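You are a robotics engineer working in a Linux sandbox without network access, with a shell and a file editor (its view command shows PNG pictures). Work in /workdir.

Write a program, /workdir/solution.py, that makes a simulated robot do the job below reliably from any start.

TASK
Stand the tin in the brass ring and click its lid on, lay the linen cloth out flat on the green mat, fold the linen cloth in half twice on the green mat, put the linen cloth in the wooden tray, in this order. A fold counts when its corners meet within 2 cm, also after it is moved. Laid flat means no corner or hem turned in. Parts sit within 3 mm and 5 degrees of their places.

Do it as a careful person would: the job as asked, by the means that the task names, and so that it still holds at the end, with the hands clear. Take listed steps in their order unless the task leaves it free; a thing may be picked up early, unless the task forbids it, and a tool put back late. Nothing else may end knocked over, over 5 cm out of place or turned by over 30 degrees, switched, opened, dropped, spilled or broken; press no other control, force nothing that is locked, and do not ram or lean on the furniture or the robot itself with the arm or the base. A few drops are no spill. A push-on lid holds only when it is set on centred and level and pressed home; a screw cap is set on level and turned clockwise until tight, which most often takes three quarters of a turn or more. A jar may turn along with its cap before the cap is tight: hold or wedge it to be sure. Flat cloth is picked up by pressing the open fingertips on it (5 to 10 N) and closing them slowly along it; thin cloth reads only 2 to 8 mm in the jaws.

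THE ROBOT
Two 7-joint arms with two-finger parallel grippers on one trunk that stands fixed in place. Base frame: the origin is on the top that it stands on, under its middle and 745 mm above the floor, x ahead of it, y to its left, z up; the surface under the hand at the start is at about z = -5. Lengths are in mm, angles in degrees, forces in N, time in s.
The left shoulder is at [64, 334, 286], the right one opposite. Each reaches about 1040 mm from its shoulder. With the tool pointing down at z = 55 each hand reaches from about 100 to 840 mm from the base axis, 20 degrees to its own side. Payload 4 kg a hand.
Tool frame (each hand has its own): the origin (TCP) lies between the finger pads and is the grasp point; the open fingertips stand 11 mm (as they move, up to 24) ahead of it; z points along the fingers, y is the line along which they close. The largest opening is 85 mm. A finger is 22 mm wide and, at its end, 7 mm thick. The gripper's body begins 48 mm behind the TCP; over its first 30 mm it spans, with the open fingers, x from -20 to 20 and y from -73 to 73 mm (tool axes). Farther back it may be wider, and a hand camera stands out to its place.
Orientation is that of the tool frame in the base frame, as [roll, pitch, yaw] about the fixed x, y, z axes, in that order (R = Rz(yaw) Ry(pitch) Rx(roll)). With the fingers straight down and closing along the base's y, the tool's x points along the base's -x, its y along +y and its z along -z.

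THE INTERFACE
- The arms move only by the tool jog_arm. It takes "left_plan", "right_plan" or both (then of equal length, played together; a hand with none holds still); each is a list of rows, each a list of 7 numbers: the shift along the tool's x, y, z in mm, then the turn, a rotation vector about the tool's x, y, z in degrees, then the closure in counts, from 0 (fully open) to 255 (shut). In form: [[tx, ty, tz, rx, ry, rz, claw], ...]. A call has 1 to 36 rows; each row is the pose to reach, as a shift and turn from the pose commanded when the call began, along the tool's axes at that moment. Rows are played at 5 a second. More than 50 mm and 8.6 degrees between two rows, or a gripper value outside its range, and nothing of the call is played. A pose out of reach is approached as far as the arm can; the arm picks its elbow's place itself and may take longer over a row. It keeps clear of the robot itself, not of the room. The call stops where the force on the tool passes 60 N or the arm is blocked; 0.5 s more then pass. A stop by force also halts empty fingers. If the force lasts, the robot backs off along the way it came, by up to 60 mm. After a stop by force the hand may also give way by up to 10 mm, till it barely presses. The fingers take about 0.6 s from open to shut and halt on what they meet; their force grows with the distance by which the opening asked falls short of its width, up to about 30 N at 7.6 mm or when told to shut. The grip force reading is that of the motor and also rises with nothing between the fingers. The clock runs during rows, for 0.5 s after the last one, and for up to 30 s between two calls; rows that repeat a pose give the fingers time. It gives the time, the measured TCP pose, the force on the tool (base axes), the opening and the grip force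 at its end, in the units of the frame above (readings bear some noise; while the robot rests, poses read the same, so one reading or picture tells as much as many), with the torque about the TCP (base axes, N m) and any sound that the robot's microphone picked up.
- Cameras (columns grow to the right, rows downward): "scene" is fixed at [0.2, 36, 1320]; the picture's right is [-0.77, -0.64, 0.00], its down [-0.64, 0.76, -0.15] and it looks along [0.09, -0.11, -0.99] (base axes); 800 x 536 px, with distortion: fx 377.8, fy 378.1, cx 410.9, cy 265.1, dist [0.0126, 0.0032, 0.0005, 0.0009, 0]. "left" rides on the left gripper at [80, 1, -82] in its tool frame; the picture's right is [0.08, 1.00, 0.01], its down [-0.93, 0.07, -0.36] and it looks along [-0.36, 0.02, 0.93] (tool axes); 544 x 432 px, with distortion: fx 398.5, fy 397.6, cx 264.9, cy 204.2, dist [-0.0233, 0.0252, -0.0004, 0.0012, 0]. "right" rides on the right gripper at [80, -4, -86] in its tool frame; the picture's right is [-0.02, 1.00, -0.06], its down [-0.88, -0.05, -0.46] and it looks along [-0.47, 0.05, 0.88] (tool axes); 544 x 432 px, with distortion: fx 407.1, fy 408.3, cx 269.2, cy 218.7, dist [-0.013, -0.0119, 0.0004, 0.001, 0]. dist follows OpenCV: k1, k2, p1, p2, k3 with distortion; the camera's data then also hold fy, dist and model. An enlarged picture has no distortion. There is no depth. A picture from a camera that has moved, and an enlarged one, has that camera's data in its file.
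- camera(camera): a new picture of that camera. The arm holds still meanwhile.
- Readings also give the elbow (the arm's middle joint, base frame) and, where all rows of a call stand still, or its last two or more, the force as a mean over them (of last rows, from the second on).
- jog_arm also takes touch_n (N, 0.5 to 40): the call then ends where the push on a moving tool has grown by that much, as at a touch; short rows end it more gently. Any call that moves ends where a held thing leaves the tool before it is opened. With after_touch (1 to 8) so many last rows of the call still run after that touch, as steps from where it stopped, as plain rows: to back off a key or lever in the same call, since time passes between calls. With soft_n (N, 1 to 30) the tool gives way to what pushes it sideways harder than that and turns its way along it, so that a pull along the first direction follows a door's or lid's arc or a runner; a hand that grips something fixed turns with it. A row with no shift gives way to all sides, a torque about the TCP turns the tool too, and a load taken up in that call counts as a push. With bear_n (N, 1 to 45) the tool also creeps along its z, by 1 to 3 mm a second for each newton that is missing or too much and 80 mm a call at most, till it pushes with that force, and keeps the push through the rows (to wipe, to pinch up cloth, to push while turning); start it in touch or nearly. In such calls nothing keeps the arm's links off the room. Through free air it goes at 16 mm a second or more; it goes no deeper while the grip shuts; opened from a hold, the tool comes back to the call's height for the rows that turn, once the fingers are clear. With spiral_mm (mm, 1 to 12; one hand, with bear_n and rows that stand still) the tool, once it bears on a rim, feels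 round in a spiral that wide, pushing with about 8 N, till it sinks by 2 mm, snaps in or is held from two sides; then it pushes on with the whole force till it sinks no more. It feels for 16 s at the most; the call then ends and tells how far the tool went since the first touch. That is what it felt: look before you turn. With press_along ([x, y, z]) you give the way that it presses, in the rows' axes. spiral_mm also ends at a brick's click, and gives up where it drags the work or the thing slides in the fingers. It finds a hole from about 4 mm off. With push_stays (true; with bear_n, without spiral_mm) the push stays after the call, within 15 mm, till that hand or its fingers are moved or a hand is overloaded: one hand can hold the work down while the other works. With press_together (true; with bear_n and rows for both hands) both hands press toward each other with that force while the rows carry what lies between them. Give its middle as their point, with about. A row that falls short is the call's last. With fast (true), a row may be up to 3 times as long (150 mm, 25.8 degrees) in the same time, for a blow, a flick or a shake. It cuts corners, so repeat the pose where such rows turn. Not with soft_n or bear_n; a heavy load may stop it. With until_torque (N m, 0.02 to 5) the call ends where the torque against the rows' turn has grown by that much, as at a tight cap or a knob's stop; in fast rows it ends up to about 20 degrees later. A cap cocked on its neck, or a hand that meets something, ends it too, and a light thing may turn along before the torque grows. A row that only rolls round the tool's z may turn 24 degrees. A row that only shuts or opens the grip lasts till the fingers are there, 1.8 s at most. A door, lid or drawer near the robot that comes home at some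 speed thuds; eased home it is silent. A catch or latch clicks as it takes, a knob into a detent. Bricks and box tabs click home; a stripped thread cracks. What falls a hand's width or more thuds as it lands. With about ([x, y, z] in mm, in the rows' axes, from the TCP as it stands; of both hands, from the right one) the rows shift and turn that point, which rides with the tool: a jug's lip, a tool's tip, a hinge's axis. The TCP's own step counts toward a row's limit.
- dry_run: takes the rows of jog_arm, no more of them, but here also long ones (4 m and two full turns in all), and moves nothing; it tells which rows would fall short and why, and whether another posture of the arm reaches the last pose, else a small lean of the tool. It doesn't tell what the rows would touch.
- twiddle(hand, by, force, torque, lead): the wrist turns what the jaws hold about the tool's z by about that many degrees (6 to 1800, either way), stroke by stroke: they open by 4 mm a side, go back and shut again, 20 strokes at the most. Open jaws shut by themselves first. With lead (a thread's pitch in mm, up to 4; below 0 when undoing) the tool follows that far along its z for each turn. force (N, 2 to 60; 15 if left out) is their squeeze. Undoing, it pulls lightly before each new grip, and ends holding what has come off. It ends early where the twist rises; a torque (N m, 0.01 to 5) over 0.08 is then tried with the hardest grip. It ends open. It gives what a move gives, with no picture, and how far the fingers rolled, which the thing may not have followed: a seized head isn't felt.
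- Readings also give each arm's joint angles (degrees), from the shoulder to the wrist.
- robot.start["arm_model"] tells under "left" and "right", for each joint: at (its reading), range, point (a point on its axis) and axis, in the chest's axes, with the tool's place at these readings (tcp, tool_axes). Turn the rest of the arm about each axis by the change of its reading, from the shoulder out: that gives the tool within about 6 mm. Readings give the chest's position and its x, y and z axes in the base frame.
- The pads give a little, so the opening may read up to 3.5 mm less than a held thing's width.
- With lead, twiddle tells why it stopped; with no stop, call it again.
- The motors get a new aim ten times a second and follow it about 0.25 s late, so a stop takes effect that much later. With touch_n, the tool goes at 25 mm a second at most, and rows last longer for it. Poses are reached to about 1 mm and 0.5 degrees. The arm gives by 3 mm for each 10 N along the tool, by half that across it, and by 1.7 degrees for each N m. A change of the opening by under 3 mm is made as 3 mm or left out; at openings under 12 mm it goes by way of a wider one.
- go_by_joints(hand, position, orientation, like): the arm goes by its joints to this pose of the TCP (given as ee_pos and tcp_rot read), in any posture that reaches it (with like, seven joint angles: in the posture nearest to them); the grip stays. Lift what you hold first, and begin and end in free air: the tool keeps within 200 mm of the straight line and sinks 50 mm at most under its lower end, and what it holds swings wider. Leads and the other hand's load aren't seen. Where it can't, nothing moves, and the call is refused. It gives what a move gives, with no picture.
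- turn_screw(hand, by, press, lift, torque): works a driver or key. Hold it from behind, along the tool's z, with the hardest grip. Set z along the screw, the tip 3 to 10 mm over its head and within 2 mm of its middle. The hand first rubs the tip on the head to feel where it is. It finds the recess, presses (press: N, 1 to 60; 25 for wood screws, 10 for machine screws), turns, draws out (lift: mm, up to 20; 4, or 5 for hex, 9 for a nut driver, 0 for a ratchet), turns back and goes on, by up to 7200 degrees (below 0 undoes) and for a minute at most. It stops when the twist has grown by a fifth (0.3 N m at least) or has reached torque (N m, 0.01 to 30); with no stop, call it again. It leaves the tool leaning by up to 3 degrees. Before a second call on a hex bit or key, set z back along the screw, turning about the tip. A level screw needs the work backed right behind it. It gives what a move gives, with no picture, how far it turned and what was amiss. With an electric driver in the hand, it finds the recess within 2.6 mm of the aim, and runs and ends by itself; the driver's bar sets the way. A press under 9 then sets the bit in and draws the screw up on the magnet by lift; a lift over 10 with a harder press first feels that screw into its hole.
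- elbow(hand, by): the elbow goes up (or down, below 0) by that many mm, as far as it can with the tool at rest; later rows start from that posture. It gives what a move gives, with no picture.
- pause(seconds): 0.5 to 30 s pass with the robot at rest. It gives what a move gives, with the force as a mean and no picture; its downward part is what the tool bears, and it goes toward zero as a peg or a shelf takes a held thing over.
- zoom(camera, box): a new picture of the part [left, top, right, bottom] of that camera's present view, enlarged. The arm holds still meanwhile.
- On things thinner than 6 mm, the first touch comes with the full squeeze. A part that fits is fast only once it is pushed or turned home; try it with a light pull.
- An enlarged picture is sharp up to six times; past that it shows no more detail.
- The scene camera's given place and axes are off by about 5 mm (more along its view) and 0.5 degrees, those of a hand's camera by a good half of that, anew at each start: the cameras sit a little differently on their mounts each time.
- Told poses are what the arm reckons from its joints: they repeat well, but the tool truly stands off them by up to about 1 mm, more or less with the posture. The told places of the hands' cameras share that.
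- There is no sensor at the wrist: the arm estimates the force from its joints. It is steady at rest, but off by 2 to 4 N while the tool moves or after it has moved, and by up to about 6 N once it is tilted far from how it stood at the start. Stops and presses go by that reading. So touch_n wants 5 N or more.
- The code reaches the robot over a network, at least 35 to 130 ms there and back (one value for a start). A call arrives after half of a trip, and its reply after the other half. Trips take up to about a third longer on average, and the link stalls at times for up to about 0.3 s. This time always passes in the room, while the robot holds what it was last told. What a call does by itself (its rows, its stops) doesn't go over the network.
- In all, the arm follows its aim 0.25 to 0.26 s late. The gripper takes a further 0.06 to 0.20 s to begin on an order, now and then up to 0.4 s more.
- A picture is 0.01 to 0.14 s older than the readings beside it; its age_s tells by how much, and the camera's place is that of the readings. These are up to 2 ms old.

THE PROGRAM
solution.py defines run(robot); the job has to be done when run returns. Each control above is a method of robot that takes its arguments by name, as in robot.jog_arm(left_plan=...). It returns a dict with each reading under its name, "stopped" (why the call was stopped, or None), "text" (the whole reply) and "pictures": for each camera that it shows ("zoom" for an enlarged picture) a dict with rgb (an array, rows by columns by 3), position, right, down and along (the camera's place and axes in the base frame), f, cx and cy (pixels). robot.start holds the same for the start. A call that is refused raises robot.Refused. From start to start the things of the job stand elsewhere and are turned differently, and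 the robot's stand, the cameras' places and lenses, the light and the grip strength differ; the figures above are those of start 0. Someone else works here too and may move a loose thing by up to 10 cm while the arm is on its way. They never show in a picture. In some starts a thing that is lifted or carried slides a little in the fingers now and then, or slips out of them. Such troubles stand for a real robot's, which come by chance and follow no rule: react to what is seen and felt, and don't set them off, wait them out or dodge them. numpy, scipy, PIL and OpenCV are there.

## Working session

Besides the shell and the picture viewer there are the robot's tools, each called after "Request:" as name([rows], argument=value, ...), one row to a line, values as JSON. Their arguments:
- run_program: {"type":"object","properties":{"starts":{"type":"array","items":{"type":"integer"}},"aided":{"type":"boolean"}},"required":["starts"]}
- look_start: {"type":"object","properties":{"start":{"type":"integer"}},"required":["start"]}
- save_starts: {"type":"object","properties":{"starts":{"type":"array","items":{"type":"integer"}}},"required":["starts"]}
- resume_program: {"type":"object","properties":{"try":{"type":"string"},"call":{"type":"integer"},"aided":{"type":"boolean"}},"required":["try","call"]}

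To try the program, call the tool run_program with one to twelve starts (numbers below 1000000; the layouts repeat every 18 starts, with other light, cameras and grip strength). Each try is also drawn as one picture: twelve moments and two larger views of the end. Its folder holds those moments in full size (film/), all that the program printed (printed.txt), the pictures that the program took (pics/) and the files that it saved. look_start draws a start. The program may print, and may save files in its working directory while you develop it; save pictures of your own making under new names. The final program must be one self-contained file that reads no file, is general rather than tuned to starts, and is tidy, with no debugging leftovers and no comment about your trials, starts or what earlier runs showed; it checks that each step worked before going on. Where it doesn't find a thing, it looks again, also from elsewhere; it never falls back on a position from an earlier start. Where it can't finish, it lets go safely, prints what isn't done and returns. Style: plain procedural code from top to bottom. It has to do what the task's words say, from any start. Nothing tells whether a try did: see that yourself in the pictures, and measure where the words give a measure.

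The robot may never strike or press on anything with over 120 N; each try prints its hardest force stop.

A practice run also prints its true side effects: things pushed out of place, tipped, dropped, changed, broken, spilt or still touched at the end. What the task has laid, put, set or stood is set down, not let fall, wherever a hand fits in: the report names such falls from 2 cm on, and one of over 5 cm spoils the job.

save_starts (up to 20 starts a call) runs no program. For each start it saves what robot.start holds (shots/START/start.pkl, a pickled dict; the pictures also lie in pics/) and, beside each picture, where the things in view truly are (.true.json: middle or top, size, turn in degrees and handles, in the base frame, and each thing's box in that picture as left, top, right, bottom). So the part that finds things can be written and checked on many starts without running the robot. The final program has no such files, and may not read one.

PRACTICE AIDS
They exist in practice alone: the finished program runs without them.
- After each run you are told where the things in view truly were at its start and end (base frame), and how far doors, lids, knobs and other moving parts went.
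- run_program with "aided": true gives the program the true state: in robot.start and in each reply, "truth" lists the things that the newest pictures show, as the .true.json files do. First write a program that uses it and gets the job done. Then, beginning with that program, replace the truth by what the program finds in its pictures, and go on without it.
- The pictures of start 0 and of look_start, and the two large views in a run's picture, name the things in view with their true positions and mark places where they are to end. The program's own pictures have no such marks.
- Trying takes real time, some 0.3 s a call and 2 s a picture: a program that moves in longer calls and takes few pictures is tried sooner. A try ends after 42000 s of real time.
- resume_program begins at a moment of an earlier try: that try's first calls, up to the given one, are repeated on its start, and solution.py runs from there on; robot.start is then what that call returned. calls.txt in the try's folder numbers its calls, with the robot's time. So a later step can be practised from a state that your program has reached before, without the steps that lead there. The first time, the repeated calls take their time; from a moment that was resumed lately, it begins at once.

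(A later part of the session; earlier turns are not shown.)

```bash
cd /workdir && cat src/a_core.py src/d_clothsee.py
```

```text
"""Stand the tin in the ring and click its lid on, spread the cloth, fold it twice and lay it in the tray.

A pose is an array [x, y, z, yaw, lean x, lean y, claw] in the base frame. The lean is the way and the
angle by which the fingers point off the vertical; the jaws close across the direction of the yaw.
On the table, `u` runs along the mat away from the tray and `v` across it toward its free front edge.
"""
from contextlib import suppress
from itertools import permutations, product

import cv2
import numpy as np
from scipy import ndimage
from scipy.optimize import least_squares
from scipy.signal import find_peaks
from scipy.spatial.transform import Rotation

HANDS = ('left', 'right')
FOOT = {'left': np.array([60., 330.]), 'right': np.array([60., -330.])}
SHOULDER_Z, UPPER_ARM, FOREARM, WRIST_TO_TCP = 286., 421., 314.5, 309.5

S = {}  # what is known at present about the robot and the table


class GiveUp(Exception):
    """A step could not be brought to its end."""


class Mishap(Exception):
    """The cloth slipped or came to lie badly, so that the work on it has to begin again."""


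# ---------------------------------------------------------------- geometry

def length(v):
    return float(np.linalg.norm(v))


def unit(v):
    return np.asarray(v, float) / (length(v) + 1e-12)


def heading(v):
    return float(np.degrees(np.arctan2(v[1], v[0])))


def way(angle):
    return np.stack([np.cos(np.radians(angle)), np.sin(np.radians(angle))], -1)


def wrap(angle, period=360.):
    return (angle + period / 2) % period - period / 2


def cross(a, b):
    return a[..., 0] * b[..., 1] - a[..., 1] * b[..., 0]


def lifted(xy, z):
    xy = np.asarray(xy, float)
    return np.concatenate([xy, np.full(xy.shape[:-1] + (1,), z)], -1)


def spot(along, out):
    """The point that lies `along` the mat and `out` beyond its front edge."""
    return S['u'] * along + S['v'] * (S['front'] + out)


def tool_axes(q):
    turn = Rotation.from_rotvec([q[5], -q[4], 0], degrees=True) * Rotation.from_euler('z', q[3], degrees=True)
    return turn.as_matrix() @ np.diag([-1., 1., -1.])


def yaw_and_lean(axes):
    z = axes[:, 2]
    lean = unit(z[:2]) * np.degrees(np.arctan2(length(z[:2]), -z[2]))
    upright = Rotation.from_rotvec([lean[1], -lean[0], 0], degrees=True).as_matrix().T @ axes
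    return heading(-upright[:, 0]), lean


def claw(opening):
    return float(np.clip((85 - opening) * 3, 0, 255))


def tip_ahead(opening):
    """How far the fingertips stand ahead of the TCP."""
    return float(np.interp(opening, [0, 20, 35, 50, 70, 85], [23.9, 23.7, 22.6, 20.6, 16.3, 11]))


def tip_pose(xy, height, yaw, opening, lean=(0, 0)):
    """The pose with the fingertips round xy and their lowest edge at this height over the mat."""
    q = np.array([0, 0, 0, yaw, *lean, claw(opening)], float)
    axes = tool_axes(q)
    z = S['z0'] + height + 11 * abs(axes[2, 0]) + (opening / 2 + 7) * abs(axes[2, 1])
    q[:3] = lifted(xy, z) - axes[:, 2] * tip_ahead(opening)
    return q


def tip_place(q):
    return (q[:3] + tool_axes(q)[:, 2] * tip_ahead(85 - q[6] / 3))[:2]


def wrist(q):
    return q[:3] - WRIST_TO_TCP * tool_axes(q)[:, 2]


def middle_yaw(hand, xy):
    """The yaw at which the last joint is in the middle of its range."""
    return heading(np.asarray(xy[:2]) - FOOT[hand]) + 180


def posture(hand, q):
    """The joint angles for a pose with the elbow straight up, or None if it is out of reach."""
    w = wrist(q) - lifted(FOOT[hand], SHOULDER_Z)
    a, b, d = UPPER_ARM, FOREARM, length(w)
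    if not a - b < d < a + b:
        return None
    elbow = 180 - np.degrees(np.arccos((a * a + b * b - d * d) / (2 * a * b)))
    shoulder = np.degrees(np.arctan2(length(w[:2]), w[2]) - np.arccos((a * a + d * d - b * b) / (2 * a * d)))
    forearm = Rotation.from_euler('ZY', [heading(w), shoulder + elbow], degrees=True)
    rest = forearm.inv() * Rotation.from_matrix(tool_axes(q) @ np.diag([-1, -1, 1]))
    j5, j6, j7 = rest.as_euler('ZYZ', degrees=True)
    side = -1 if hand == 'left' else 1
    return np.array([side * heading(w), shoulder, 0, elbow, -side * j5, j6, -side * j7])


def in_reach(hand, q):
    j = posture(hand, q)
    return (j is not None and j[1] > -20 and 18 < j[3] < 142 and 8 < j[5] < 113 and abs(j[4]) < 150
            and abs(j[6]) < 168 and abs(q[3] - middle_yaw(hand, wrist(q))) < 185)


def hold_pose(hand, xy, height, yaw, opening=0, lean=(0, 0)):
    """Like tip_pose, leaning toward the arm's foot or away from it as far as the reach asks."""
    outward = unit(xy - FOOT[hand])
    for slant in sorted(range(-25, 41), key=abs):
        q = tip_pose(xy, height, yaw, opening, lean + outward * slant)
        joints = posture(hand, q)
        if joints is not None and 24 < joints[3] < 140 and joints[5] < 111:
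            break
    return q


def raised(hand, q, height=115):
    """A pose within reach that has the fingertips straight above those of q."""
    return hold_pose(hand, tip_place(q), height, q[3], 85 - q[6] / 3, q[4:6])


# ---------------------------------------------------------------- moving the arms

def pose(hand):
    """The measured pose, with the yaw unwound by the last joint and the claw as last ordered."""
    reply = S['reply']
    place = np.array(reply[hand + '_ee_pos'], float)
    axes = Rotation.from_euler('xyz', reply[hand + '_tcp_rot'], degrees=True).as_matrix()
    yaw, lean = yaw_and_lean(axes)
    joints = reply[hand + '_joint angles']
    wound = (joints[6] + wrap(joints[4]) * np.cos(np.radians(joints[5]))) * (1 if hand == 'left' else -1)
    guess = middle_yaw(hand, place - WRIST_TO_TCP * axes[:, 2]) - wound
    return np.array([*place, guess + wrap(yaw - guess), *lean, S['claw'][hand]])


def opening(hand):
    return S['reply'][hand + '_width']


def changed(q, xy=None, height=None, rise=0, opening=None):
    """A copy of a pose, or of a hand's present pose, with some of its parts changed."""
    q = pose(q) if isinstance(q, str) else q.copy()
    if xy is not None:
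        q[:2] = xy
    if height is not None:
        q[2] = S['z0'] + height
    if opening is not None:
        q[6] = claw(opening)
    q[2] += rise
    return q


def play(paths, **options):
    """Play a list of poses for one hand or both, a pose a row. Returns why it stopped early, or None."""
    count = max(map(len, paths.values()))
    begin = {hand: changed(hand, rise=-S['pressed'][hand]) for hand in paths}
    for first in range(0, count, 36):
        plans = {}
        for hand, path in paths.items():
            part = [path[min(k, len(path) - 1)] for k in range(first, min(count, first + 36))]
            back = tool_axes(begin[hand]).T
            plans[hand + '_plan'] = [
                np.r_[back @ (q - begin[hand])[:3],
                      Rotation.from_matrix(back @ tool_axes(q)).as_rotvec(degrees=True),
                      np.clip(q[6], 0, 255)].tolist() for q in part]
            begin[hand] = part[-1]
            S['claw'][hand] = part[-1][6]
        S['reply'] = S['robot'].jog_arm(**plans, **options)
        log_reply()
        stopped = S['reply']['stopped']
        S['heard'] += str(S['reply'].get('heard', ''))
        for hand in paths:
            short = pose(hand)[2] - begin[hand][2]
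            S['pressed'][hand] = short if .4 < short < 15 and not stopped and 'bear_n' not in options else 0
        if stopped:
            return stopped
    return None


def in_step(targets, step, turn):
    """Rows through the way points, such that the hands pass their way points together."""
    now = {hand: changed(hand, rise=-S['pressed'][hand]) for hand in targets[0]}
    paths = {hand: [] for hand in now}
    for target in targets:
        shifts = {hand: target[hand] - now[hand] for hand in now}
        rows = max(max(length(d[:3]) / step, (abs(d[3]) + length(d[4:6])) / turn) for d in shifts.values())
        rows = int(rows) + 1
        for hand in now:
            paths[hand] += [now[hand] + shifts[hand] * (k + 1) / rows for k in range(rows)]
        now = target
    return paths


def move(hand, *points, step=35, **options):
    return play(in_step([{hand: q} for q in points], step, 7), **options)


def carry(targets, step=30):
    """Move through way points ({hand: pose} each) with rounded corners and gentle starts and stops."""
    paths = in_step(targets, step, 7)
    for hand, path in paths.items():
        padded = np.array([changed(hand, rise=-S['pressed'][hand])] * 4 + path + [path[-1]] * 4)
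        paths[hand] = [padded[k:k + 5].mean(0) for k in range(len(padded) - 4)]
    if play(paths):
        raise Mishap('a move with the cloth was stopped')


def rise(hand):
    for _ in range(2):
        if pose(hand)[2] < S['z0'] + 115:
            move(hand, raised(hand, pose(hand)))


def jump(hand, q):
    """Take an empty hand through free air to a pose, in the arm's standard posture."""
    joints = posture(hand, q)
    if joints is None:
        raise GiveUp('a pose is out of the %s arm\'s reach' % hand)
    if abs(joints[4]) > 100:
        joints[4:] = wrap(joints[4] + 180), -joints[5], wrap(joints[6] + 180)
    rise(hand)
    angles = Rotation.from_matrix(tool_axes(q)).as_euler('xyz', degrees=True)
    try:
        S['reply'] = S['robot'].go_by_joints(hand=hand, position=q[:3].tolist(), orientation=angles.tolist(),
                                             like=joints.tolist())
        S['pressed'][hand] = 0
        log_reply()
    except S['robot'].Refused:
        log('   refused', hand, q.round(), sys.exc_info()[1])
        move(hand, q)
    if abs(S['claw'][hand] - q[6]) > 1:
        play({hand: [np.r_[pose(hand)[:6], q[6]]]})


def touch_down(hand, q, beyond=8, force=5):
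    """Go down onto the pose, and a little beyond it, until something is felt."""
    return move(hand, changed(q, rise=-beyond), step=2, touch_n=force) is not None


def feel(hand, goal):
    """Go toward the pose until something is felt twice at the same place. False if nothing is."""
    last = None
    for _ in range(8):
        if move(hand, goal, step=2, touch_n=5) is None:
            break
        q = pose(hand)
        log('felt', q[:3])
        if last is not None and length((q - last)[:3]) < 2:
            return True
        last = q
        move(hand, q + np.r_[unit((q - goal)[:3]) * 10, np.zeros(4)])
    return False


def park(hand):
    xy = np.array([450., 400.]) if hand == 'left' else FOOT[hand] + way(heading(-S['u']) + 25) * 470
    middle = middle_yaw(hand, xy)
    if length(pose(hand)[:2] - xy) > 30:
        jump(hand, np.array([*xy, 230, np.clip(pose(hand)[3], middle - 90, middle + 90), 0, 0, 0]))


# ---------------------------------------------------------------- seeing the cloth

def circle(middle, radius, z):
    return lifted(np.asarray(middle) + radius * way(np.arange(0, 360, 20)), z)


def open_mat(view):
    """The cells of a plan view in which nothing but the mat or the cloth can show."""
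    z0, picture = S['z0'], view['picture']
    free = covered(view, [spot(along, out) for along in (S['end'], S['far end']) for out in (0, S['back'] - S['front'])])
    tray = corners_of(*S['tray'])
    hiding = [[lifted(tray, z0), lifted(tray, z0 + TRAY_RIM + 2)],
              [circle([0, 0], 58, z0), circle([-60, 0], 58, z0), circle([10, 0], 62, z0 + 90), circle([-30, 0], 40, 350)]]
    hiding += [[circle(foot, 76, z0), circle(foot, 62, 330)] for foot in FOOT.values()]
    for body in hiding:
        free &= ~covered(view, shadow(picture, np.vstack(body), z0))
    return grown(free & view['seen'], -4)


def find_stripes(picture, middle, contrast):
    """Points on the cloth's blue stripes, wherever it lies, or None."""
    view = plan_view(picture, middle, 400, S['z0'] + 12)
    blue = blur(view['colour'][..., 2] - view['colour'][..., 0], 1)
    light = view['colour'][..., 2]
    thin = cv2.morphologyEx(blue, cv2.MORPH_TOPHAT, cv2.getStructuringElement(cv2.MORPH_ELLIPSE, (13, 13)))
    dark = cv2.morphologyEx(view['colour'][..., 0], cv2.MORPH_BLACKHAT, np.ones((13, 13)))
    stripes = grown(view['seen'], -8) & (np.minimum(thin, dark) > contrast) & (light > np.median(light[view['seen']]) + .05)
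    stripes &= cv2.morphologyEx(light, cv2.MORPH_BLACKHAT, np.ones((13, 13))) < 2 * thin
    density = blur(stripes, 35)
    if density.max() < .02:
        return None
    labels = ndimage.label(grown(stripes & (blur(stripes, 5) > .12), 22))[0]
    return view['grid'][stripes & (labels == np.argmax(np.bincount(labels[stripes])[1:]) + 1)]


def mat_view(picture, earlier=None):
    """A plan view of the place of work. A further picture only fills in what the earlier view did not show."""
    view = plan_view(picture, spot(S['work'], -175), 400, S['z0'] + 2)
    view['free'] = open_mat(view)
    if earlier is not None:
        cast = np.median((earlier['colour'] - view['colour'])[earlier['free'] & view['free']], axis=0)
        view['colour'] = np.where(earlier['free'][..., None], earlier['colour'], view['colour'] + cast)
        view.update(picture=earlier['picture'], seen=view['seen'] | earlier['seen'], free=view['free'] | earlier['free'])
    return view


def find_cloth(view):
    """The cloth's shape where it lies on the open mat, or None."""
    free = view['free']
    green = blur(view['colour'] @ GREEN, .6)
    top = np.percentile(green[free], 90)
    values, cut = np.clip(green[free], top - .45, top), top - .12
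    for _ in range(8):
        if not (values < cut).any():
            return None
        cut = (np.median(values[values < cut]) + np.median(values[values >= cut])) / 2
    pale = grown(grown(free & (green < cut), -2), 2)
    core = largest(grown(pale, -7))
    if core.sum() < 3000:
        return None
    mask = ndimage.binary_fill_holes(largest(pale & grown(core, 30)))
    red = view['colour'][..., 0]
    if np.median(red[mask & ~grown(mask, -9)]) - np.median(red[free & grown(mask, 9) & ~mask]) < .2:
        return None
    edge = outline(view, mask)
    blue = blur(view['colour'][..., 2] - view['colour'][..., 0], 1.2)
    slope = (cv2.Sobel(blue, cv2.CV_32F, 1, 0) + 1j * cv2.Sobel(blue, cv2.CV_32F, 0, 1)) * grown(mask, -4)
    cloth = dict(view, mask=mask, edge=edge, hidden=~grown(free, -3)[cells(view, edge)],
                 middle=view['grid'][mask].mean(0), stripes=-slope ** 2)
    stripes = (blur(cloth['stripes'].real, 10) + 1j * blur(cloth['stripes'].imag, 10))[cells(view, edge)]
    along = (np.roll(edge, -10, 0) - np.roll(edge, 10, 0)) @ [1, 1j]
    cloth['with the weave'] = np.exp(-(wrap(np.degrees(np.angle(along) - np.angle(stripes) / 2), 90) / 12) ** 2 / 2)
    cloth['tips'] = find_tips(cloth)
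    return cloth


def find_cloth_in_bay(picture):
    """The cloth's outline against the wood of the tray's large bay, or None."""
    middle, angle, size = S['bay']
    view = plan_view(picture, middle, 170, S['z0'] + TRAY_FLOOR + 3)
    bay, blue = covered(view, corners_of(middle, angle, size + 4)) & view['seen'], view['colour'][..., 2]
    wood, linen = np.percentile(blue[bay], [12, 60])
    if linen - wood < .4:
        return None
    edge = outline(view, grown(grown(bay & (blue > .35 * wood + .65 * linen), -2), 2))
    return dict(view, edge=edge, hidden=~grown(bay, -2)[cells(view, edge)])


def fit_line(points):
    """A line through points: its middle, its direction and the points' mean distance from it."""
    middle = points.mean(0)
    _, spread, axes = np.linalg.svd(points - middle, full_matrices=False)
    return middle, axes[0] * np.sign(axes[0] @ (points[-1] - points[0]) + 1e-9), spread[1] / np.sqrt(len(points))


def crossing(first, second):
    return first[0] + first[1] * cross(second[0] - first[0], second[1]) / (cross(first[1], second[1]) + 1e-9)


def stripe_order(cloth, part):
    """How far the stripes in a part of the cloth all run the same way (0 to 1)."""
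    return abs(cloth['stripes'][part].sum()) / (np.abs(cloth['stripes'][part]).sum() + 1e-9)


def find_tips(cloth):
    """The points of the outline, each with a measure of how much it looks like one of the cloth's own corners."""
    edge, count = cloth['edge'], len(cloth['edge'])

    def bend(near, far):
        before, after = np.roll(edge, near, 0) - np.roll(edge, far, 0), np.roll(edge, -far, 0) - np.roll(edge, -near, 0)
        return np.degrees(np.arctan2(cross(before, after), (before * after).sum(1)))

    tips = []
    for i in np.flatnonzero((bend(0, 9) == ndimage.maximum_filter1d(bend(0, 9), 25, mode='wrap')) & (bend(3, 16) > 35)):
        if cloth['hidden'][(i + np.arange(-8, 9)) % count].any():
            continue
        sides = [fit_line(edge[(i + sign * np.arange(4, 34)) % count]) for sign in (1, -1)]
        angle = max((heading(sides[1][1]) - heading(sides[0][1]) + 60) % 360 - 60, 0)
        inner = edge[i] + way(heading(sides[0][1]) + angle / 2) * 12
        near = covered(cloth, circle(inner, 30, 0)[:, :2])
        order, weave = stripe_order(cloth, near), np.degrees(np.angle(cloth['stripes'][near].sum())) / 2
        skew = max(abs(wrap(heading(side[1]) - weave, 90)) for side in sides)
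        blunt = length(crossing(*sides) - edge[i])
        faults = [(angle - 90) / 18, skew / 14, max(side[2] for side in sides) / 1.3, max(blunt - 2, 0) / 2.5, (1 - order) / .35]
        tips.append(dict(index=i, at=edge[i], corner=float(np.exp(-np.square(faults).sum() / 2))))
    return tips


def four_sides(cloth):
    """The quadrangle that fits the outline: its corners, and how far the outline strays from its sides and each corner."""
    edge = cloth['edge']
    angle = cv2.minAreaRect(np.float32(edge))[2]
    ends = [np.argmax(edge @ way(angle + 45 + 90 * k)) for k in range(4)]
    runs = [edge[(a + np.arange(max((b - a) % len(edge), 20))) % len(edge)][6:-6] for a, b in zip(ends, np.roll(ends, -1))]
    lines = [fit_line(run) for run in runs]
    corners = np.array([crossing(lines[k - 1], lines[k]) for k in range(4)])
    wavy = max(np.abs(cross(run - line[0], line[1])).max() for run, line in zip(runs, lines))
    blunt = ((corners - edge[ends]) * way(angle + 45 + 90 * np.arange(4))).sum(1)
    return corners, wavy, blunt


def tips_of(cloth, corners):
    """The points of the outline that stand out farthest toward these corners."""
    return np.array([cloth['edge'][np.argmax(cloth['edge'] @ (corner - corners.mean(0)))] for corner in corners])


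def side_lengths(corners):
    return np.linalg.norm(np.roll(corners, -1, 0) - corners, axis=1)


def hem_beyond(picture, point, outward):
    """How far beyond a point the cloth ends, going by the step in the blue light, in which its stripes hardly show."""
    along, out = np.arange(-12, 13.)[:, None, None], np.arange(-22, 22, .5)
    colour, seen = sample(picture, point + along * way(heading(outward) + 90) + out[:, None] * outward, S['z0'] + 2)
    return out[(ndimage.gaussian_filter1d(np.exp(colour[..., 2]), 3, axis=1, order=1) * seen).sum(0).argmin()]


def stripe_end(stripes, row):
    """The row and column at which a stripe, followed toward the first column, fades or jogs aside onto a lower layer."""
    track, level = [], []
    for column in range(70, -1, -1):
        first = max(round(row) - 4, 0)
        near = stripes[first:first + 9, column]
        row = first + np.average(np.arange(len(near)), weights=np.maximum(near - .4 * near.max(), 1e-9))
        track.append(row)
        level.append(near.max())
        if column < 50 and (abs(row - track[-5] - (track[-5] - track[-17]) / 3) > 1.5
                            or level[-1] < .45 * np.median(level[-16:-4])):
            break
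    return np.mean(track[-9:-4]), column


def top_layer_short(cloth, corners):
    """How far the top layer ends short of the first of these corners, going by where its nearest stripes run and end."""
    sides, ticks = np.array([unit(corners[k] - corners[0]) for k in (1, 3)]), np.arange(125.)
    colour, _ = sample(cloth['picture'], corners[0] + np.stack(np.meshgrid(ticks, ticks), -1) @ sides, cloth['z'])
    blue = blur(colour[..., 2] - 1.5 * colour[..., 0], 1)
    blue = max(blue, blue.T, key=lambda image: np.abs(np.diff(image[20:, 20:], axis=0)).sum())
    stripes = ndimage.white_tophat(blue, (13, 1))
    profile, spacing = stripes[:, 46:54].mean(1), S['side'] / 11.6
    rows = 10 + find_peaks(profile[10:], height=.3 * np.percentile(profile[12:], 96), distance=15)[0][:3]
    if len(rows) < 2:
        return spacing
    rows, ends = np.transpose([stripe_end(stripes, row) for row in rows])
    log('NOTE', 'stripes', rows, ends)
    short = max(np.median(ends) - 1, ends[:2].mean()), rows[0] - 24, 3 * (rows[1] - rows[0] - spacing)
    return length(np.maximum(short, 0))


def look_at_cloth(aim, height):
    """The cloth on the mat as seen from above, or None. If a part of it is out of view, look there too."""
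    park('left')
    log_tag('cloth')
    cloth = None
    for _ in range(3):
        cloth = find_cloth(mat_view(look_at(aim, height), cloth))
        if cloth is None:
            break
        unseen = ~grown(cloth['seen'], -9)[cells(cloth, cloth['edge'])]
        if not unseen.any():
            break
        aim = aim + unit(cloth['edge'][unseen].mean(0) - aim) * 80
    log_cloth(cloth)
    return cloth
```

```bash
cd /workdir && cat src/b_vision.py; cat src/z_dev.py dev/guard.py dev/final.py dev/ed.py dev/sum.sh
```

```text
# ---------------------------------------------------------------- pictures

def reframed(picture, origin, axes):
    """The picture with its camera's place and axes carried out of the frame given."""
    turned = {key: axes @ picture[key] for key in ('right', 'down', 'along')}
    return dict(picture, position=origin + axes @ picture['position'], **turned)


def with_mount_error(shot, error):
    """A hand camera's picture, with the camera shifted and turned on its bracket."""
    axes = tool_axes(shot['pose'])
    turn = Rotation.from_rotvec(axes @ error[3:], degrees=True).as_matrix()
    return reframed(shot, shot['position'] + axes @ error[:3] - turn @ shot['position'], turn)


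def snap(hand='right'):
    """A new picture from a hand's camera."""
    reply = S['robot'].camera(camera=hand)
    shot = with_mount_error(dict(reply['pictures'][hand], pose=pose(hand)), S['mount error'] * (hand == 'right'))
    log_shot(shot, reply)
    return shot


def view_pose(xy, height, yaw, lean):
    """A pose of the right hand whose camera looks at xy from above, with about this lean, or None."""
    mount = S['mount']
    ray = unit(mount['along'] - .12 * mount['down'])
    q = np.array([0, 0, 0, yaw, 0, 0, 0.])
    aim = tool_axes(q) @ ray
    upright = -unit(aim[:2]) * np.degrees(np.arccos(-aim[2]))
    for slant in (0, 4, -4, 8, -8, 12, -12, 16, -16, 20, -20, 25, -25, 30):
        q[4:6] = upright + lean + unit(xy - FOOT['right']) * slant
        aim = tool_axes(q) @ ray
        q[:3] = lifted(xy, S['z0']) + aim * height / aim[2] - tool_axes(q) @ mount['position']
        if in_reach('right', q):
            return q
    return None


def look_at(xy, height, turn=0, lean=(0, 0)):
    """Take the right hand's camera over xy, its picture's top toward the mat's front, and take a picture."""
    for extra in (0, -20, 20, -45, 45, -90):
        q = view_pose(xy, height, heading(-S['v']) % 360 + turn + extra, lean)
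        if q is not None:
            if length((pose('right') - q)[:6]) > 3 or S['claw']['right']:
                jump('right', q)
            return snap()
    raise GiveUp('the camera cannot be taken to where it has to look')


def project(picture, points):
    d = np.asarray(points, float) - picture['position']
    depth = np.maximum(d @ picture['along'], 1)
    x, y = d @ picture['right'] / depth, d @ picture['down'] / depth
    if picture.get('dist') is not None:
        k1, k2, p1, p2, k3 = picture['dist']
        r = np.minimum(x * x + y * y, 3)
        grown = 1 + k1 * r + k2 * r * r + k3 * r ** 3
        x, y = x * grown + 2 * p1 * x * y + p2 * (r + 2 * x * x), y * grown + p1 * (r + 2 * y * y) + 2 * p2 * x * y
    return np.stack([picture['cx'] + picture['f'] * x, picture['cy'] + picture.get('fy', picture['f']) * y], -1)


def sample(picture, xy, z):
    """The logarithm of the colours at a 2D array of points on a level plane, and which of them are in view."""
    pixels = np.float32(project(picture, lifted(xy, z)))
    seen = ((pixels > 1) & (pixels < np.array(picture['rgb'].shape[1::-1]) - 2)).all(-1)
    rgb = cv2.remap(np.float32(picture['rgb']), pixels, None, cv2.INTER_LINEAR, borderMode=cv2.BORDER_REPLICATE)
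    return np.log(rgb + 8), seen


def shadow(picture, points, z):
    """Where points appear on the level plane z."""
    eye, points = np.asarray(picture['position']), np.asarray(points, float)
    return (eye + (points - eye) * ((eye[2] - z) / np.maximum(eye[2] - points[..., 2], 20))[..., None])[..., :2]


def covered(view, points):
    """The cells of a plan view inside the convex hull of these points."""
    cells = np.clip((np.asarray(points) - view['grid'][0, 0]) / view['step'], -9000, 9000)
    mask = np.zeros(view['seen'].shape, np.uint8)
    return cv2.fillConvexPoly(mask, cv2.convexHull(np.int32(np.round(cells))), 1) > 0


def cells(view, points):
    ij = np.int32(np.round((np.asarray(points) - view['grid'][0, 0]) / view['step']))
    ij = np.clip(ij, 0, len(view['grid']) - 1)
    return ij[..., 1], ij[..., 0]


def plan_view(picture, middle, half, z, step=1):
    """The picture redrawn as seen from straight above, with its own hand's fingers counted as not seen."""
    ticks = np.arange(-half, half + 1, step, dtype=float)
    grid = np.stack(np.meshgrid(ticks, ticks), -1) + middle
    colour, seen = sample(picture, grid, z)
    view = dict(picture=picture, grid=grid, step=step, z=z, colour=blur(colour, .8), seen=seen)
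    if 'pose' in picture:
        q = picture['pose']
        for side in (-1, 1):
            finger = np.array([[x, side * y, d] for x in (-15, 15) for y in (39, 66) for d in (-50, 14)])
            view['seen'] &= ~covered(view, shadow(picture, q[:3] + finger @ tool_axes(q).T, z))
    return view


def blur(image, sigma):
    return cv2.GaussianBlur(np.float32(image), (0, 0), sigma)


def grown(mask, by):
    """The mask widened by so many cells, or narrowed if that is below zero."""
    if by < 0:
        return ~grown(~mask, -by)
    return cv2.distanceTransform(np.uint8(~mask), cv2.DIST_L2, 5) <= by


def largest(mask):
    count, labels, stats, _ = cv2.connectedComponentsWithStats(np.uint8(mask))
    return labels == 1 + np.argmax(stats[1:, cv2.CC_STAT_AREA]) if count > 1 else mask


def outline(view, mask):
    """The outline of a mask, anticlockwise, with a point at every step."""
    points = max(cv2.findContours(np.uint8(mask), cv2.RETR_EXTERNAL, cv2.CHAIN_APPROX_NONE)[0], key=len)[:, 0]
    if cv2.contourArea(points, True) < 0:
        points = points[::-1]
    points = ndimage.gaussian_filter1d(np.float64(points), 1.2, axis=0, mode='wrap')
    points = np.vstack([points, points[:1]])
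    run = np.r_[0, np.cumsum(np.linalg.norm(np.diff(points, axis=0), axis=1))]
    even = np.stack([np.interp(np.arange(run[-1]), run, points[:, k]) for k in (0, 1)], -1)
    return view['grid'][0, 0] + even * view['step']


def fit_rectangle(points, angles, slack):
    """The rectangle whose sides run through most outline points: (middle, angle, size, share of points on it)."""
    middle, best = (points.min(0) + points.max(0)) / 2, None
    for angle in angles:
        sides, share = [], 0
        for normal in way(angle + np.array([0, 180, 90, 270])):
            reach = (points - middle) @ normal
            votes = ndimage.gaussian_filter1d(np.float64(np.bincount(np.int32(reach[reach > 10] + .5))), slack,
                                              mode='constant')
            sides.append(np.argmax(votes))
            share += votes.max() * 2.5 * slack / len(points)
        if best is None or share > best[3]:
            shift = way(angle) * (sides[0] - sides[1]) / 2 + way(angle + 90) * (sides[2] - sides[3]) / 2
            best = middle + shift, angle, np.array([sides[0] + sides[1], sides[2] + sides[3]], float), share
    return best


def corners_of(middle, angle, size):
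    halves = np.array([[1, 1], [-1, 1], [-1, -1], [1, -1]]) * size / 2
    return middle + halves @ way(np.array([angle, angle + 90]))


# ---------------------------------------------------------------- the mat, the tray and the round things

GREEN, RED = np.float32([-.65, 1, -.35]), np.float32([.85, -2.1, 1.25])

MAT_SIZE = np.array([960, 680])
TRAY_FLOOR, TRAY_RIM, TRAY_WALL = 6, 24, 6.5

# For each round thing: the usual height of its top over the mat and the mix of colours in which it stands out.
ROUND = {'ring': (18, [-1, 2, 0]), 'tin': (36, [0, 1, 0]), 'lid': (18, RED), 'lid on the tin': (40, RED)}


def find_round(name, picture):
    """Where a round thing appears at its usual height: (xy, radius), or None."""
    height, mix = ROUND[name]
    z = S['z0'] + height
    middle = shadow(picture, picture['position'] + picture['along'] * 100, z)
    view = plan_view(picture, middle, int(min(.9 * (picture['position'][2] - z), 380)), z, 1.5)
    image = view['colour'] @ np.float32(mix)

    def around(radius):
        return np.array([np.roll(image, -np.int32(np.round(d[::-1] * radius / 1.5)), (0, 1))
                         for d in way(np.arange(0, 360, 22.5))])

    best = 0
    inside = grown(view['seen'], -20)
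    for radius in (27, 29.5, 32, 34.5) if name == 'ring' else (24.5, 27, 29.5):
        if name == 'ring':
            steps = around(radius) - np.maximum(around(radius - 6), around(radius + 6))
        else:
            steps = (np.minimum(around(radius - 5), around(radius - 9) + .2)
                     - np.maximum(around(radius + 5), around(radius + 13)))
        score = np.sort(steps, 0)[2:7].mean(0) * inside
        if score.max() > best:
            best, xy, found = score.max(), view['grid'][np.unravel_index(score.argmax(), score.shape)], radius
    log('    round', name, round(float(best), 2))
    kind = name.split()[0]
    S['clearest'][kind] = max(best, S['clearest'].get(kind, 0))
    return fit_circle(name, picture, xy, found) if best > np.clip(.55 * S['clearest'][kind], .1, .18) else None


def fit_circle(name, picture, xy, radius):
    """Fit the ring's bright top, the tin's rim or the circle that is printed on the lid."""
    rays = way(np.arange(0, 360, 5.))
    share, sigma, order = {'ring': (1, 25, 2), 'tin': (1, 7, 1)}.get(name, (.85, 7, 2))
    radius *= share
    for span in (4, .8):
        radii = radius + np.arange(-18, 18, .1)
        colour, _ = sample(picture, xy + rays[:, None] * radii[:, None], S['z0'] + ROUND[name][0])
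        profile = colour @ ROUND['ring'][1] if name == 'ring' else colour[..., 1]
        answer = -ndimage.gaussian_filter1d(profile - profile.mean(), sigma, axis=1, order=order, truncate=5)
        answer = np.sqrt(np.maximum(answer, 0))
        ticks = np.linspace(-span, span, 17)
        trials = np.stack(np.meshgrid(ticks, ticks, ticks), -1).reshape(-1, 3)
        columns = np.int32(180.5 + 10 * (trials[:, :2] @ rays.T + trials[:, 2:]))
        best = trials[answer[np.arange(len(rays)), columns].sum(1).argmax()]
        xy, radius = xy + best[:2], radius + best[2]
    return xy, radius / share


def find_mat(picture, share):
    """The direction of the green mat's long sides and the points of the mat that are in view, or None."""
    view = plan_view(picture, np.array([150., -50.]), 900, S['z0'], 3)
    green = view['colour'][..., 1] - view['colour'][..., 0]
    near = view['seen'] & (np.linalg.norm(view['grid'] - [150, -50], axis=-1) < 200)
    mat, rest = np.percentile(green[near], 60), np.percentile(green[view['seen']], 45)
    glaring = view['colour'][..., 0] > np.log(252)
    mask = grown(grown(view['seen'] & ~glaring & (green > rest + share * (mat - rest)), -4), 4)
    mask &= largest(grown(mask, 12))
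    if mat - rest < .08 or mask.sum() * view['step'] ** 2 < 150000:
        return None
    angle = fit_rectangle(outline(view, grown(grown(mask, 20), -20)), np.arange(0, 90, .5), 4)[1]
    points = view['grid'][mask]
    angle = max(angle, angle + 90, key=lambda a: np.std(points @ way(a)))
    size = np.ptp(np.percentile(points @ way(np.array([angle, angle + 90])).T, [.3, 99.7], axis=0), axis=0)
    return (angle, points) if np.abs(size / MAT_SIZE - .98).max() < .07 else None


def find_mat_edge(picture, point, outward):
    """The exact line of one of the mat's edges near a guess: a point on it and its outward direction."""
    along, out = np.arange(-260, 261, 4.)[:, None, None], np.arange(-45, 46.)
    best = -1
    for angle in heading(outward) + np.arange(-2, 2.1, .25):
        colour, seen = sample(picture, point + along * way(angle + 90) + out[:, None] * way(angle), S['z0'])
        drop = -ndimage.gaussian_filter1d(colour[..., 1] - colour[..., 0], 1.5, axis=1, order=1)
        drop = (np.clip(drop, -.1, .1) * seen).sum(0)
        if drop.max() > best:
            best, line = drop.max(), (point + out[drop.argmax()] * way(angle), way(angle))
    return line


def find_tray(picture, ring):
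    """The rectangle of the tray's rim, or None. It is the patch of wood in which the ring stands."""
    view = plan_view(picture, ring, 340, S['z0'] + TRAY_RIM)
    tint = view['colour'] @ np.float32([[1, 0], [-1, 1], [0, -1]])
    away = np.linalg.norm(view['grid'] - ring, axis=-1)
    wood = np.median(tint[(away > 40) & (away < 60)], axis=0)
    for tolerance in (.16, .12, .09, .07, .2):
        mask = view['seen'] & ((np.linalg.norm((tint - wood) * [1, .6], axis=-1) < tolerance) | (tint[..., 0] > wood[0]))
        mask = largest(grown(grown(ndimage.binary_fill_holes(grown(mask, 2) | (away < 38)), -52), 50))
        if mask.sum() < 30000:
            continue
        middle, angle, size, share = fit_rectangle(outline(view, mask), np.arange(0, 90, .5), 1.5)
        if size[0] < size[1]:
            angle, size = angle + 90, size[::-1]
        if way(angle) @ (middle - ring) < 0:
            angle += 180
        ring_to_end = size[0] / 2 - way(angle) @ (middle - ring)
        log('    tray', tolerance, middle.round(), angle, size, round(share, 2), round(ring_to_end))
        if share > .4 and 30 < ring_to_end < 56 and 1.26 < size[0] / size[1] < 1.35:
            return middle, angle, size
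    return None


import sys, pickle, time, os
_log = open('log.txt', 'a') if not os.environ.get('OFFLINE') else sys.stdout
_t0 = time.time(); LIMIT = 5400
def log(*a):
    if not os.environ.get('QUIET'): print(*[np.round(x, 1).tolist() if isinstance(x, np.ndarray) else round(float(x), 2) if isinstance(x, (float, np.floating)) else x for x in a], file=_log, flush=True)
def log_reply():
    r = S['reply']
    extra = {k: v for k, v in r.items() if not k.startswith(('left_', 'right_', 'chest')) and k not in ('text', 'clock', 'truth', 'pictures') and v and 'joints allow' not in k and not k.startswith('stopped in')}
    if extra and not (len(extra) == 1 and 'as much as was asked' in str(extra)): log('   !', r['clock'], str(extra)[:260])
def log_hand(tag, *hands):
    r = S['reply']
    for h in hands or HANDS:
        log(tag, h[0], 't', r['clock'], 'rt %.0f' % (time.time() - _t0), 'call', S['robot'].calls, pose(h), 'F', r[h + '_ft_force'], 'w', r[h + '_width'], r[h + '_grip_force'], 'J', np.round(r[h + '_joint angles']).astype(int).tolist())
def log_shot(shot, reply):
    S['n'] = S.get('n', 0) + 1
    S['truth'] = reply.get('truth', [])
    state = {k: v for k, v in S.items() if k not in ('robot', 'mount', 'reply')}
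    state['mount'] = {k: v for k, v in S['mount'].items() if k != 'rgb'}; state['reply'] = {k: v for k, v in S['reply'].items() if k != 'pictures'}
    pickle.dump(dict(pic=shot, tag=S.get('tag', ''), S=state, call=S['robot'].calls, last=dict(truth=S['truth'])), open('snap%02d.pkl' % S['n'], 'wb'))
    log('  snap', S['n'], S.get('tag', ''), 'call', S['robot'].calls, 't', S['reply']['clock'])
def log_tag(t): S['tag'] = t
def truth(name, key='centre'):
    for t in S.get('truth', []):
        if t['name'] == name and key in t: return t
def log_truth(*names):
    for n in names:
        t = truth(n)
        if t: log('    TRUE', n, {k: v for k, v in t.items() if k not in ('name', 'box', 'corners')})
class Counted:
    def __init__(self, robot): self.robot = robot; self.calls = 0; self.start = robot.start; self.Refused = robot.Refused
    def __getattr__(self, name):
        def call(**kw):
            self.calls += 1
            if time.time() - _t0 > LIMIT: raise RuntimeError('dev time limit')
            return getattr(self.robot, name)(**kw)
        return call
def resume(robot, path):
    S.update(pickle.load(open(path, 'rb'))['S']); S['robot'] = Counted(robot); S['n'] = 0; S.setdefault('clearest', {}); S.setdefault('snags', []); S.setdefault('stripe order', 1)
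    r = S['reply'] = robot.start if 'left_width' in robot.start else S['robot'].pause(seconds=.5)
    S['claw'] = {h: (255 if r[h + '_width'] < 10 else claw(r[h + '_width'] - 12) if r[h + '_grip_force'] > 10 else claw(round(r[h + '_width']))) for h in HANDS}
    S['pressed'] = {h: 0 for h in HANDS}
def uv(p): return [round(float(np.dot(p[:2], S['u']) - S['work'])), round(float(np.dot(p[:2], S['v']) - S['front']))] + [round(z - S['z0']) for z in p[2:]]
def log_cloth(cloth):
    t = truth('linen cloth')
    if t: log('CLOTH', t['lies_open'], 'top', round(t['top_z'] - S['z0']), [uv(p) for p in t['own_corners']])
    if t and cloth is not None and t['lies_open'] > .85:
        P = np.array(t['own_corners']); P = np.array([P[np.argmin(np.linalg.norm(P[:, :2] - k, axis=1))] for k in four_sides(cloth)[0]])
        log('   true', side_lengths(P[:, :2]).round(), 'skew %.0f' % skew_of(P[:, :2]), 'z', (P[:, 2] - S['z0']).round())
    if cloth is not None:
        c, wavy, blunt = four_sides(cloth)
        log('   seen', side_lengths(tips_of(cloth, c)).round(), 'skew %.0f %.0f' % (skew_of(c), skew_of(tips_of(cloth, c))), 'wavy %.1f blunt %.1f' % (wavy, blunt.max()), 'hidden', cloth['hidden'].sum(), [uv(p) for p in c])
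def log_peek(cam):
    if cam == "scene": return log_zoom(tip_place(pose("left")), 200, 150)
    S['truth'] = S['robot'].camera(camera=cam).get('truth', []); log_cloth(None)
def fake_state(robot, st):
    import json
    T = sum([json.load(open(f'/workdir/shots/{st}/pics/000_{c}.true.json'))['things'] for c in ('scene', 'left', 'right')], [])
    class R: start = pickle.load(open(f'/workdir/shots/{st}/start.pkl', 'rb'))
    wake_up(R); S['robot'] = Counted(robot); r = S['reply'] = S['robot'].pause(seconds=.5)
    S['claw'] = {h: claw(round(r[h + '_width'])) for h in HANDS}
    m = [t for t in T if t['name'] == 'green mat'][0]; t = T[0]; b = [t for t in T if t['name'] == 'wooden tray' and 'top' in t][0]
    u, v = way(m['yaw']), way(m['yaw'] - 90); c = np.array(m['top'][:2])
    S.update({'u': u, 'v': v, 'front': c @ v + 340, 'back': c @ v - 340, 'end': c @ u - 480, 'far end': c @ u + 480, 'z0': m['top'][2], 'tray': (np.array(t['centre'][:2]), t['yaw'], np.array(t['size'][:2])), 'bay': (np.array(b['top'][:2]), b['yaw'], np.array(b['size']))})
    S['work'] = max((corners_of(*S['tray']) @ S['u']).max() + 195, FOOT['right'] @ S['u'] - 50)
def log_zoom(c, rad=230, z=0):
    if 'scene' not in S: S['scene'] = {k: v for k, v in S['robot'].camera(camera='scene')['pictures']['scene'].items() if k != 'rgb'}
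    px = project(S['scene'], circle(c, rad, z)); lo = np.maximum(px.min(0), 0); hi = np.minimum(px.max(0), [800, 536])
    S['truth'] = S['robot'].zoom(camera='scene', box=[int(lo[0]), int(lo[1]), int(hi[0]), int(hi[1])]).get('truth', []); log_cloth(None)
def log_gap(square):
    t = truth('linen cloth')
    if not t: return None
    P = np.array(t['own_corners']); D = np.linalg.norm(P[:, None] - P, axis=-1)
    return round(D.max()) if square or t['lies_open'] < .35 else round(np.sort(D, 1)[:, 1].max())
def log_heights(front):
    t = truth('linen cloth')
    if t: P = np.array(t['own_corners']); return [round(P[np.argmin(np.linalg.norm(P[:, :2] - k, axis=1)), 2] - S['z0']) for k in front]
def log_corner(cloth, out, tag):
    if cloth is None: return
    c = four_sides(cloth)[0]; xy = c[np.argmax(c @ out)]; d = unit(xy - c.mean(0))
    for name, h, lean in (('outside', 170, -35),):
        log_tag(tag + name)
        try: look_at(xy - d * 20, h, 0, d * lean)
        except GiveUp: log('no view', name)
_run = run
def run(robot):
    import traceback
    try: _run(robot)
    except Exception: log('CRASH', traceback.format_exc()[-900:])
    log_hand('END')
# builds the final file from src without the development lines
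import ast, glob, re, sys
text=''.join(open(f).read() for f in sorted(glob.glob('/workdir/src/*.py')) if 'z_dev' not in f)
lines=text.split('\n'); drop=set()
for node in ast.walk(ast.parse(text)):
    dev=isinstance(node,ast.Expr) and isinstance(node.value,ast.Call) and isinstance(node.value.func,ast.Name) and re.match(r'log(_|$)',node.value.func.id)
    dev=dev or isinstance(node,ast.Assign) and isinstance(node.targets[0],ast.Name) and node.targets[0].id.startswith('log_')
    if dev:
        assert lines[node.lineno-1].strip().startswith('log') or lines[node.lineno-1].endswith('# dev'), lines[node.lineno-1]
        drop|=set(range(node.lineno-1,node.end_lineno))
out='\n'.join(l for k,l in enumerate(lines) if k not in drop and not l.endswith('# dev')).rstrip()+'\n'
ast.parse(out); assert not re.search(r'(?<!np\.)\blog(_\w+)?\(',out) and 'truth' not in out
open(sys.argv[1] if len(sys.argv)>1 else '/workdir/solution.py','w').write(out); print(out.count('\n'),'lines, longest',max(map(len,out.split('\n'))))
def sub(f, a, b, n=1):
    f='/workdir/src/'+f+'.py'; s=open(f).read(); assert s.count(a)>=1, (f,a); open(f,'w').write(s.replace(a,b,n))

def between(f,a,b,new):
    f='/workdir/src/'+f+'.py'; s=open(f).read(); i=s.index(a); j=s.index(b,i) if b else len(s); open(f,'w').write(s[:i]+new+s[j:])
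for d in $(ls -d /workdir/runs/$1* | sort -t t -k4 -n); do echo -n "$(basename $d | sed 's/.*start//'): "; awk '/^CLOTH/{if(!f)printf "%d ",$2*100+.5} /^span/{printf "(%d%s) ",$2,$3} /^MISHAP/{f=0;printf "[M:%s %s %s] ",$3,$4,$NF} /^pull back/{printf "PB "} /^smooth/{printf "s"} /^square/{printf "q"} /^pull in/{printf "PI "} /^fetch/{printf "F "} /^shake/{printf "SH "} /^FOLD/{f=1;printf "%s ",$1} /^NOTE/{$1="";printf "{%s } ",$0} /^TRAY/{printf "TRAY "} /out of reach/{printf "OOR "} /refused/{printf "REF "} /^seated/{printf "spiral "} /^moved/{printf "moved "} /left the tool/{printf "SLIP "} /^take /{printf "%s ",$2} /Error|GiveUp:|Mishap:/{printf "<<%s>> ",substr($0,length($0)-30)} /^END r/{printf "t=%d rt=%s",$4,$6}' $d/log.txt | sed 's/\.0\b//g; s/{ unreachable }/!/g; s/heights /h/g; s/excess //g; s/, / /g; s/wavy /w/g; s/blunt /b/g; s/gap /G/g; s/{ edge [0-9]* }//; s/{ /{/g; s/ }/}/g'; echo; done
```

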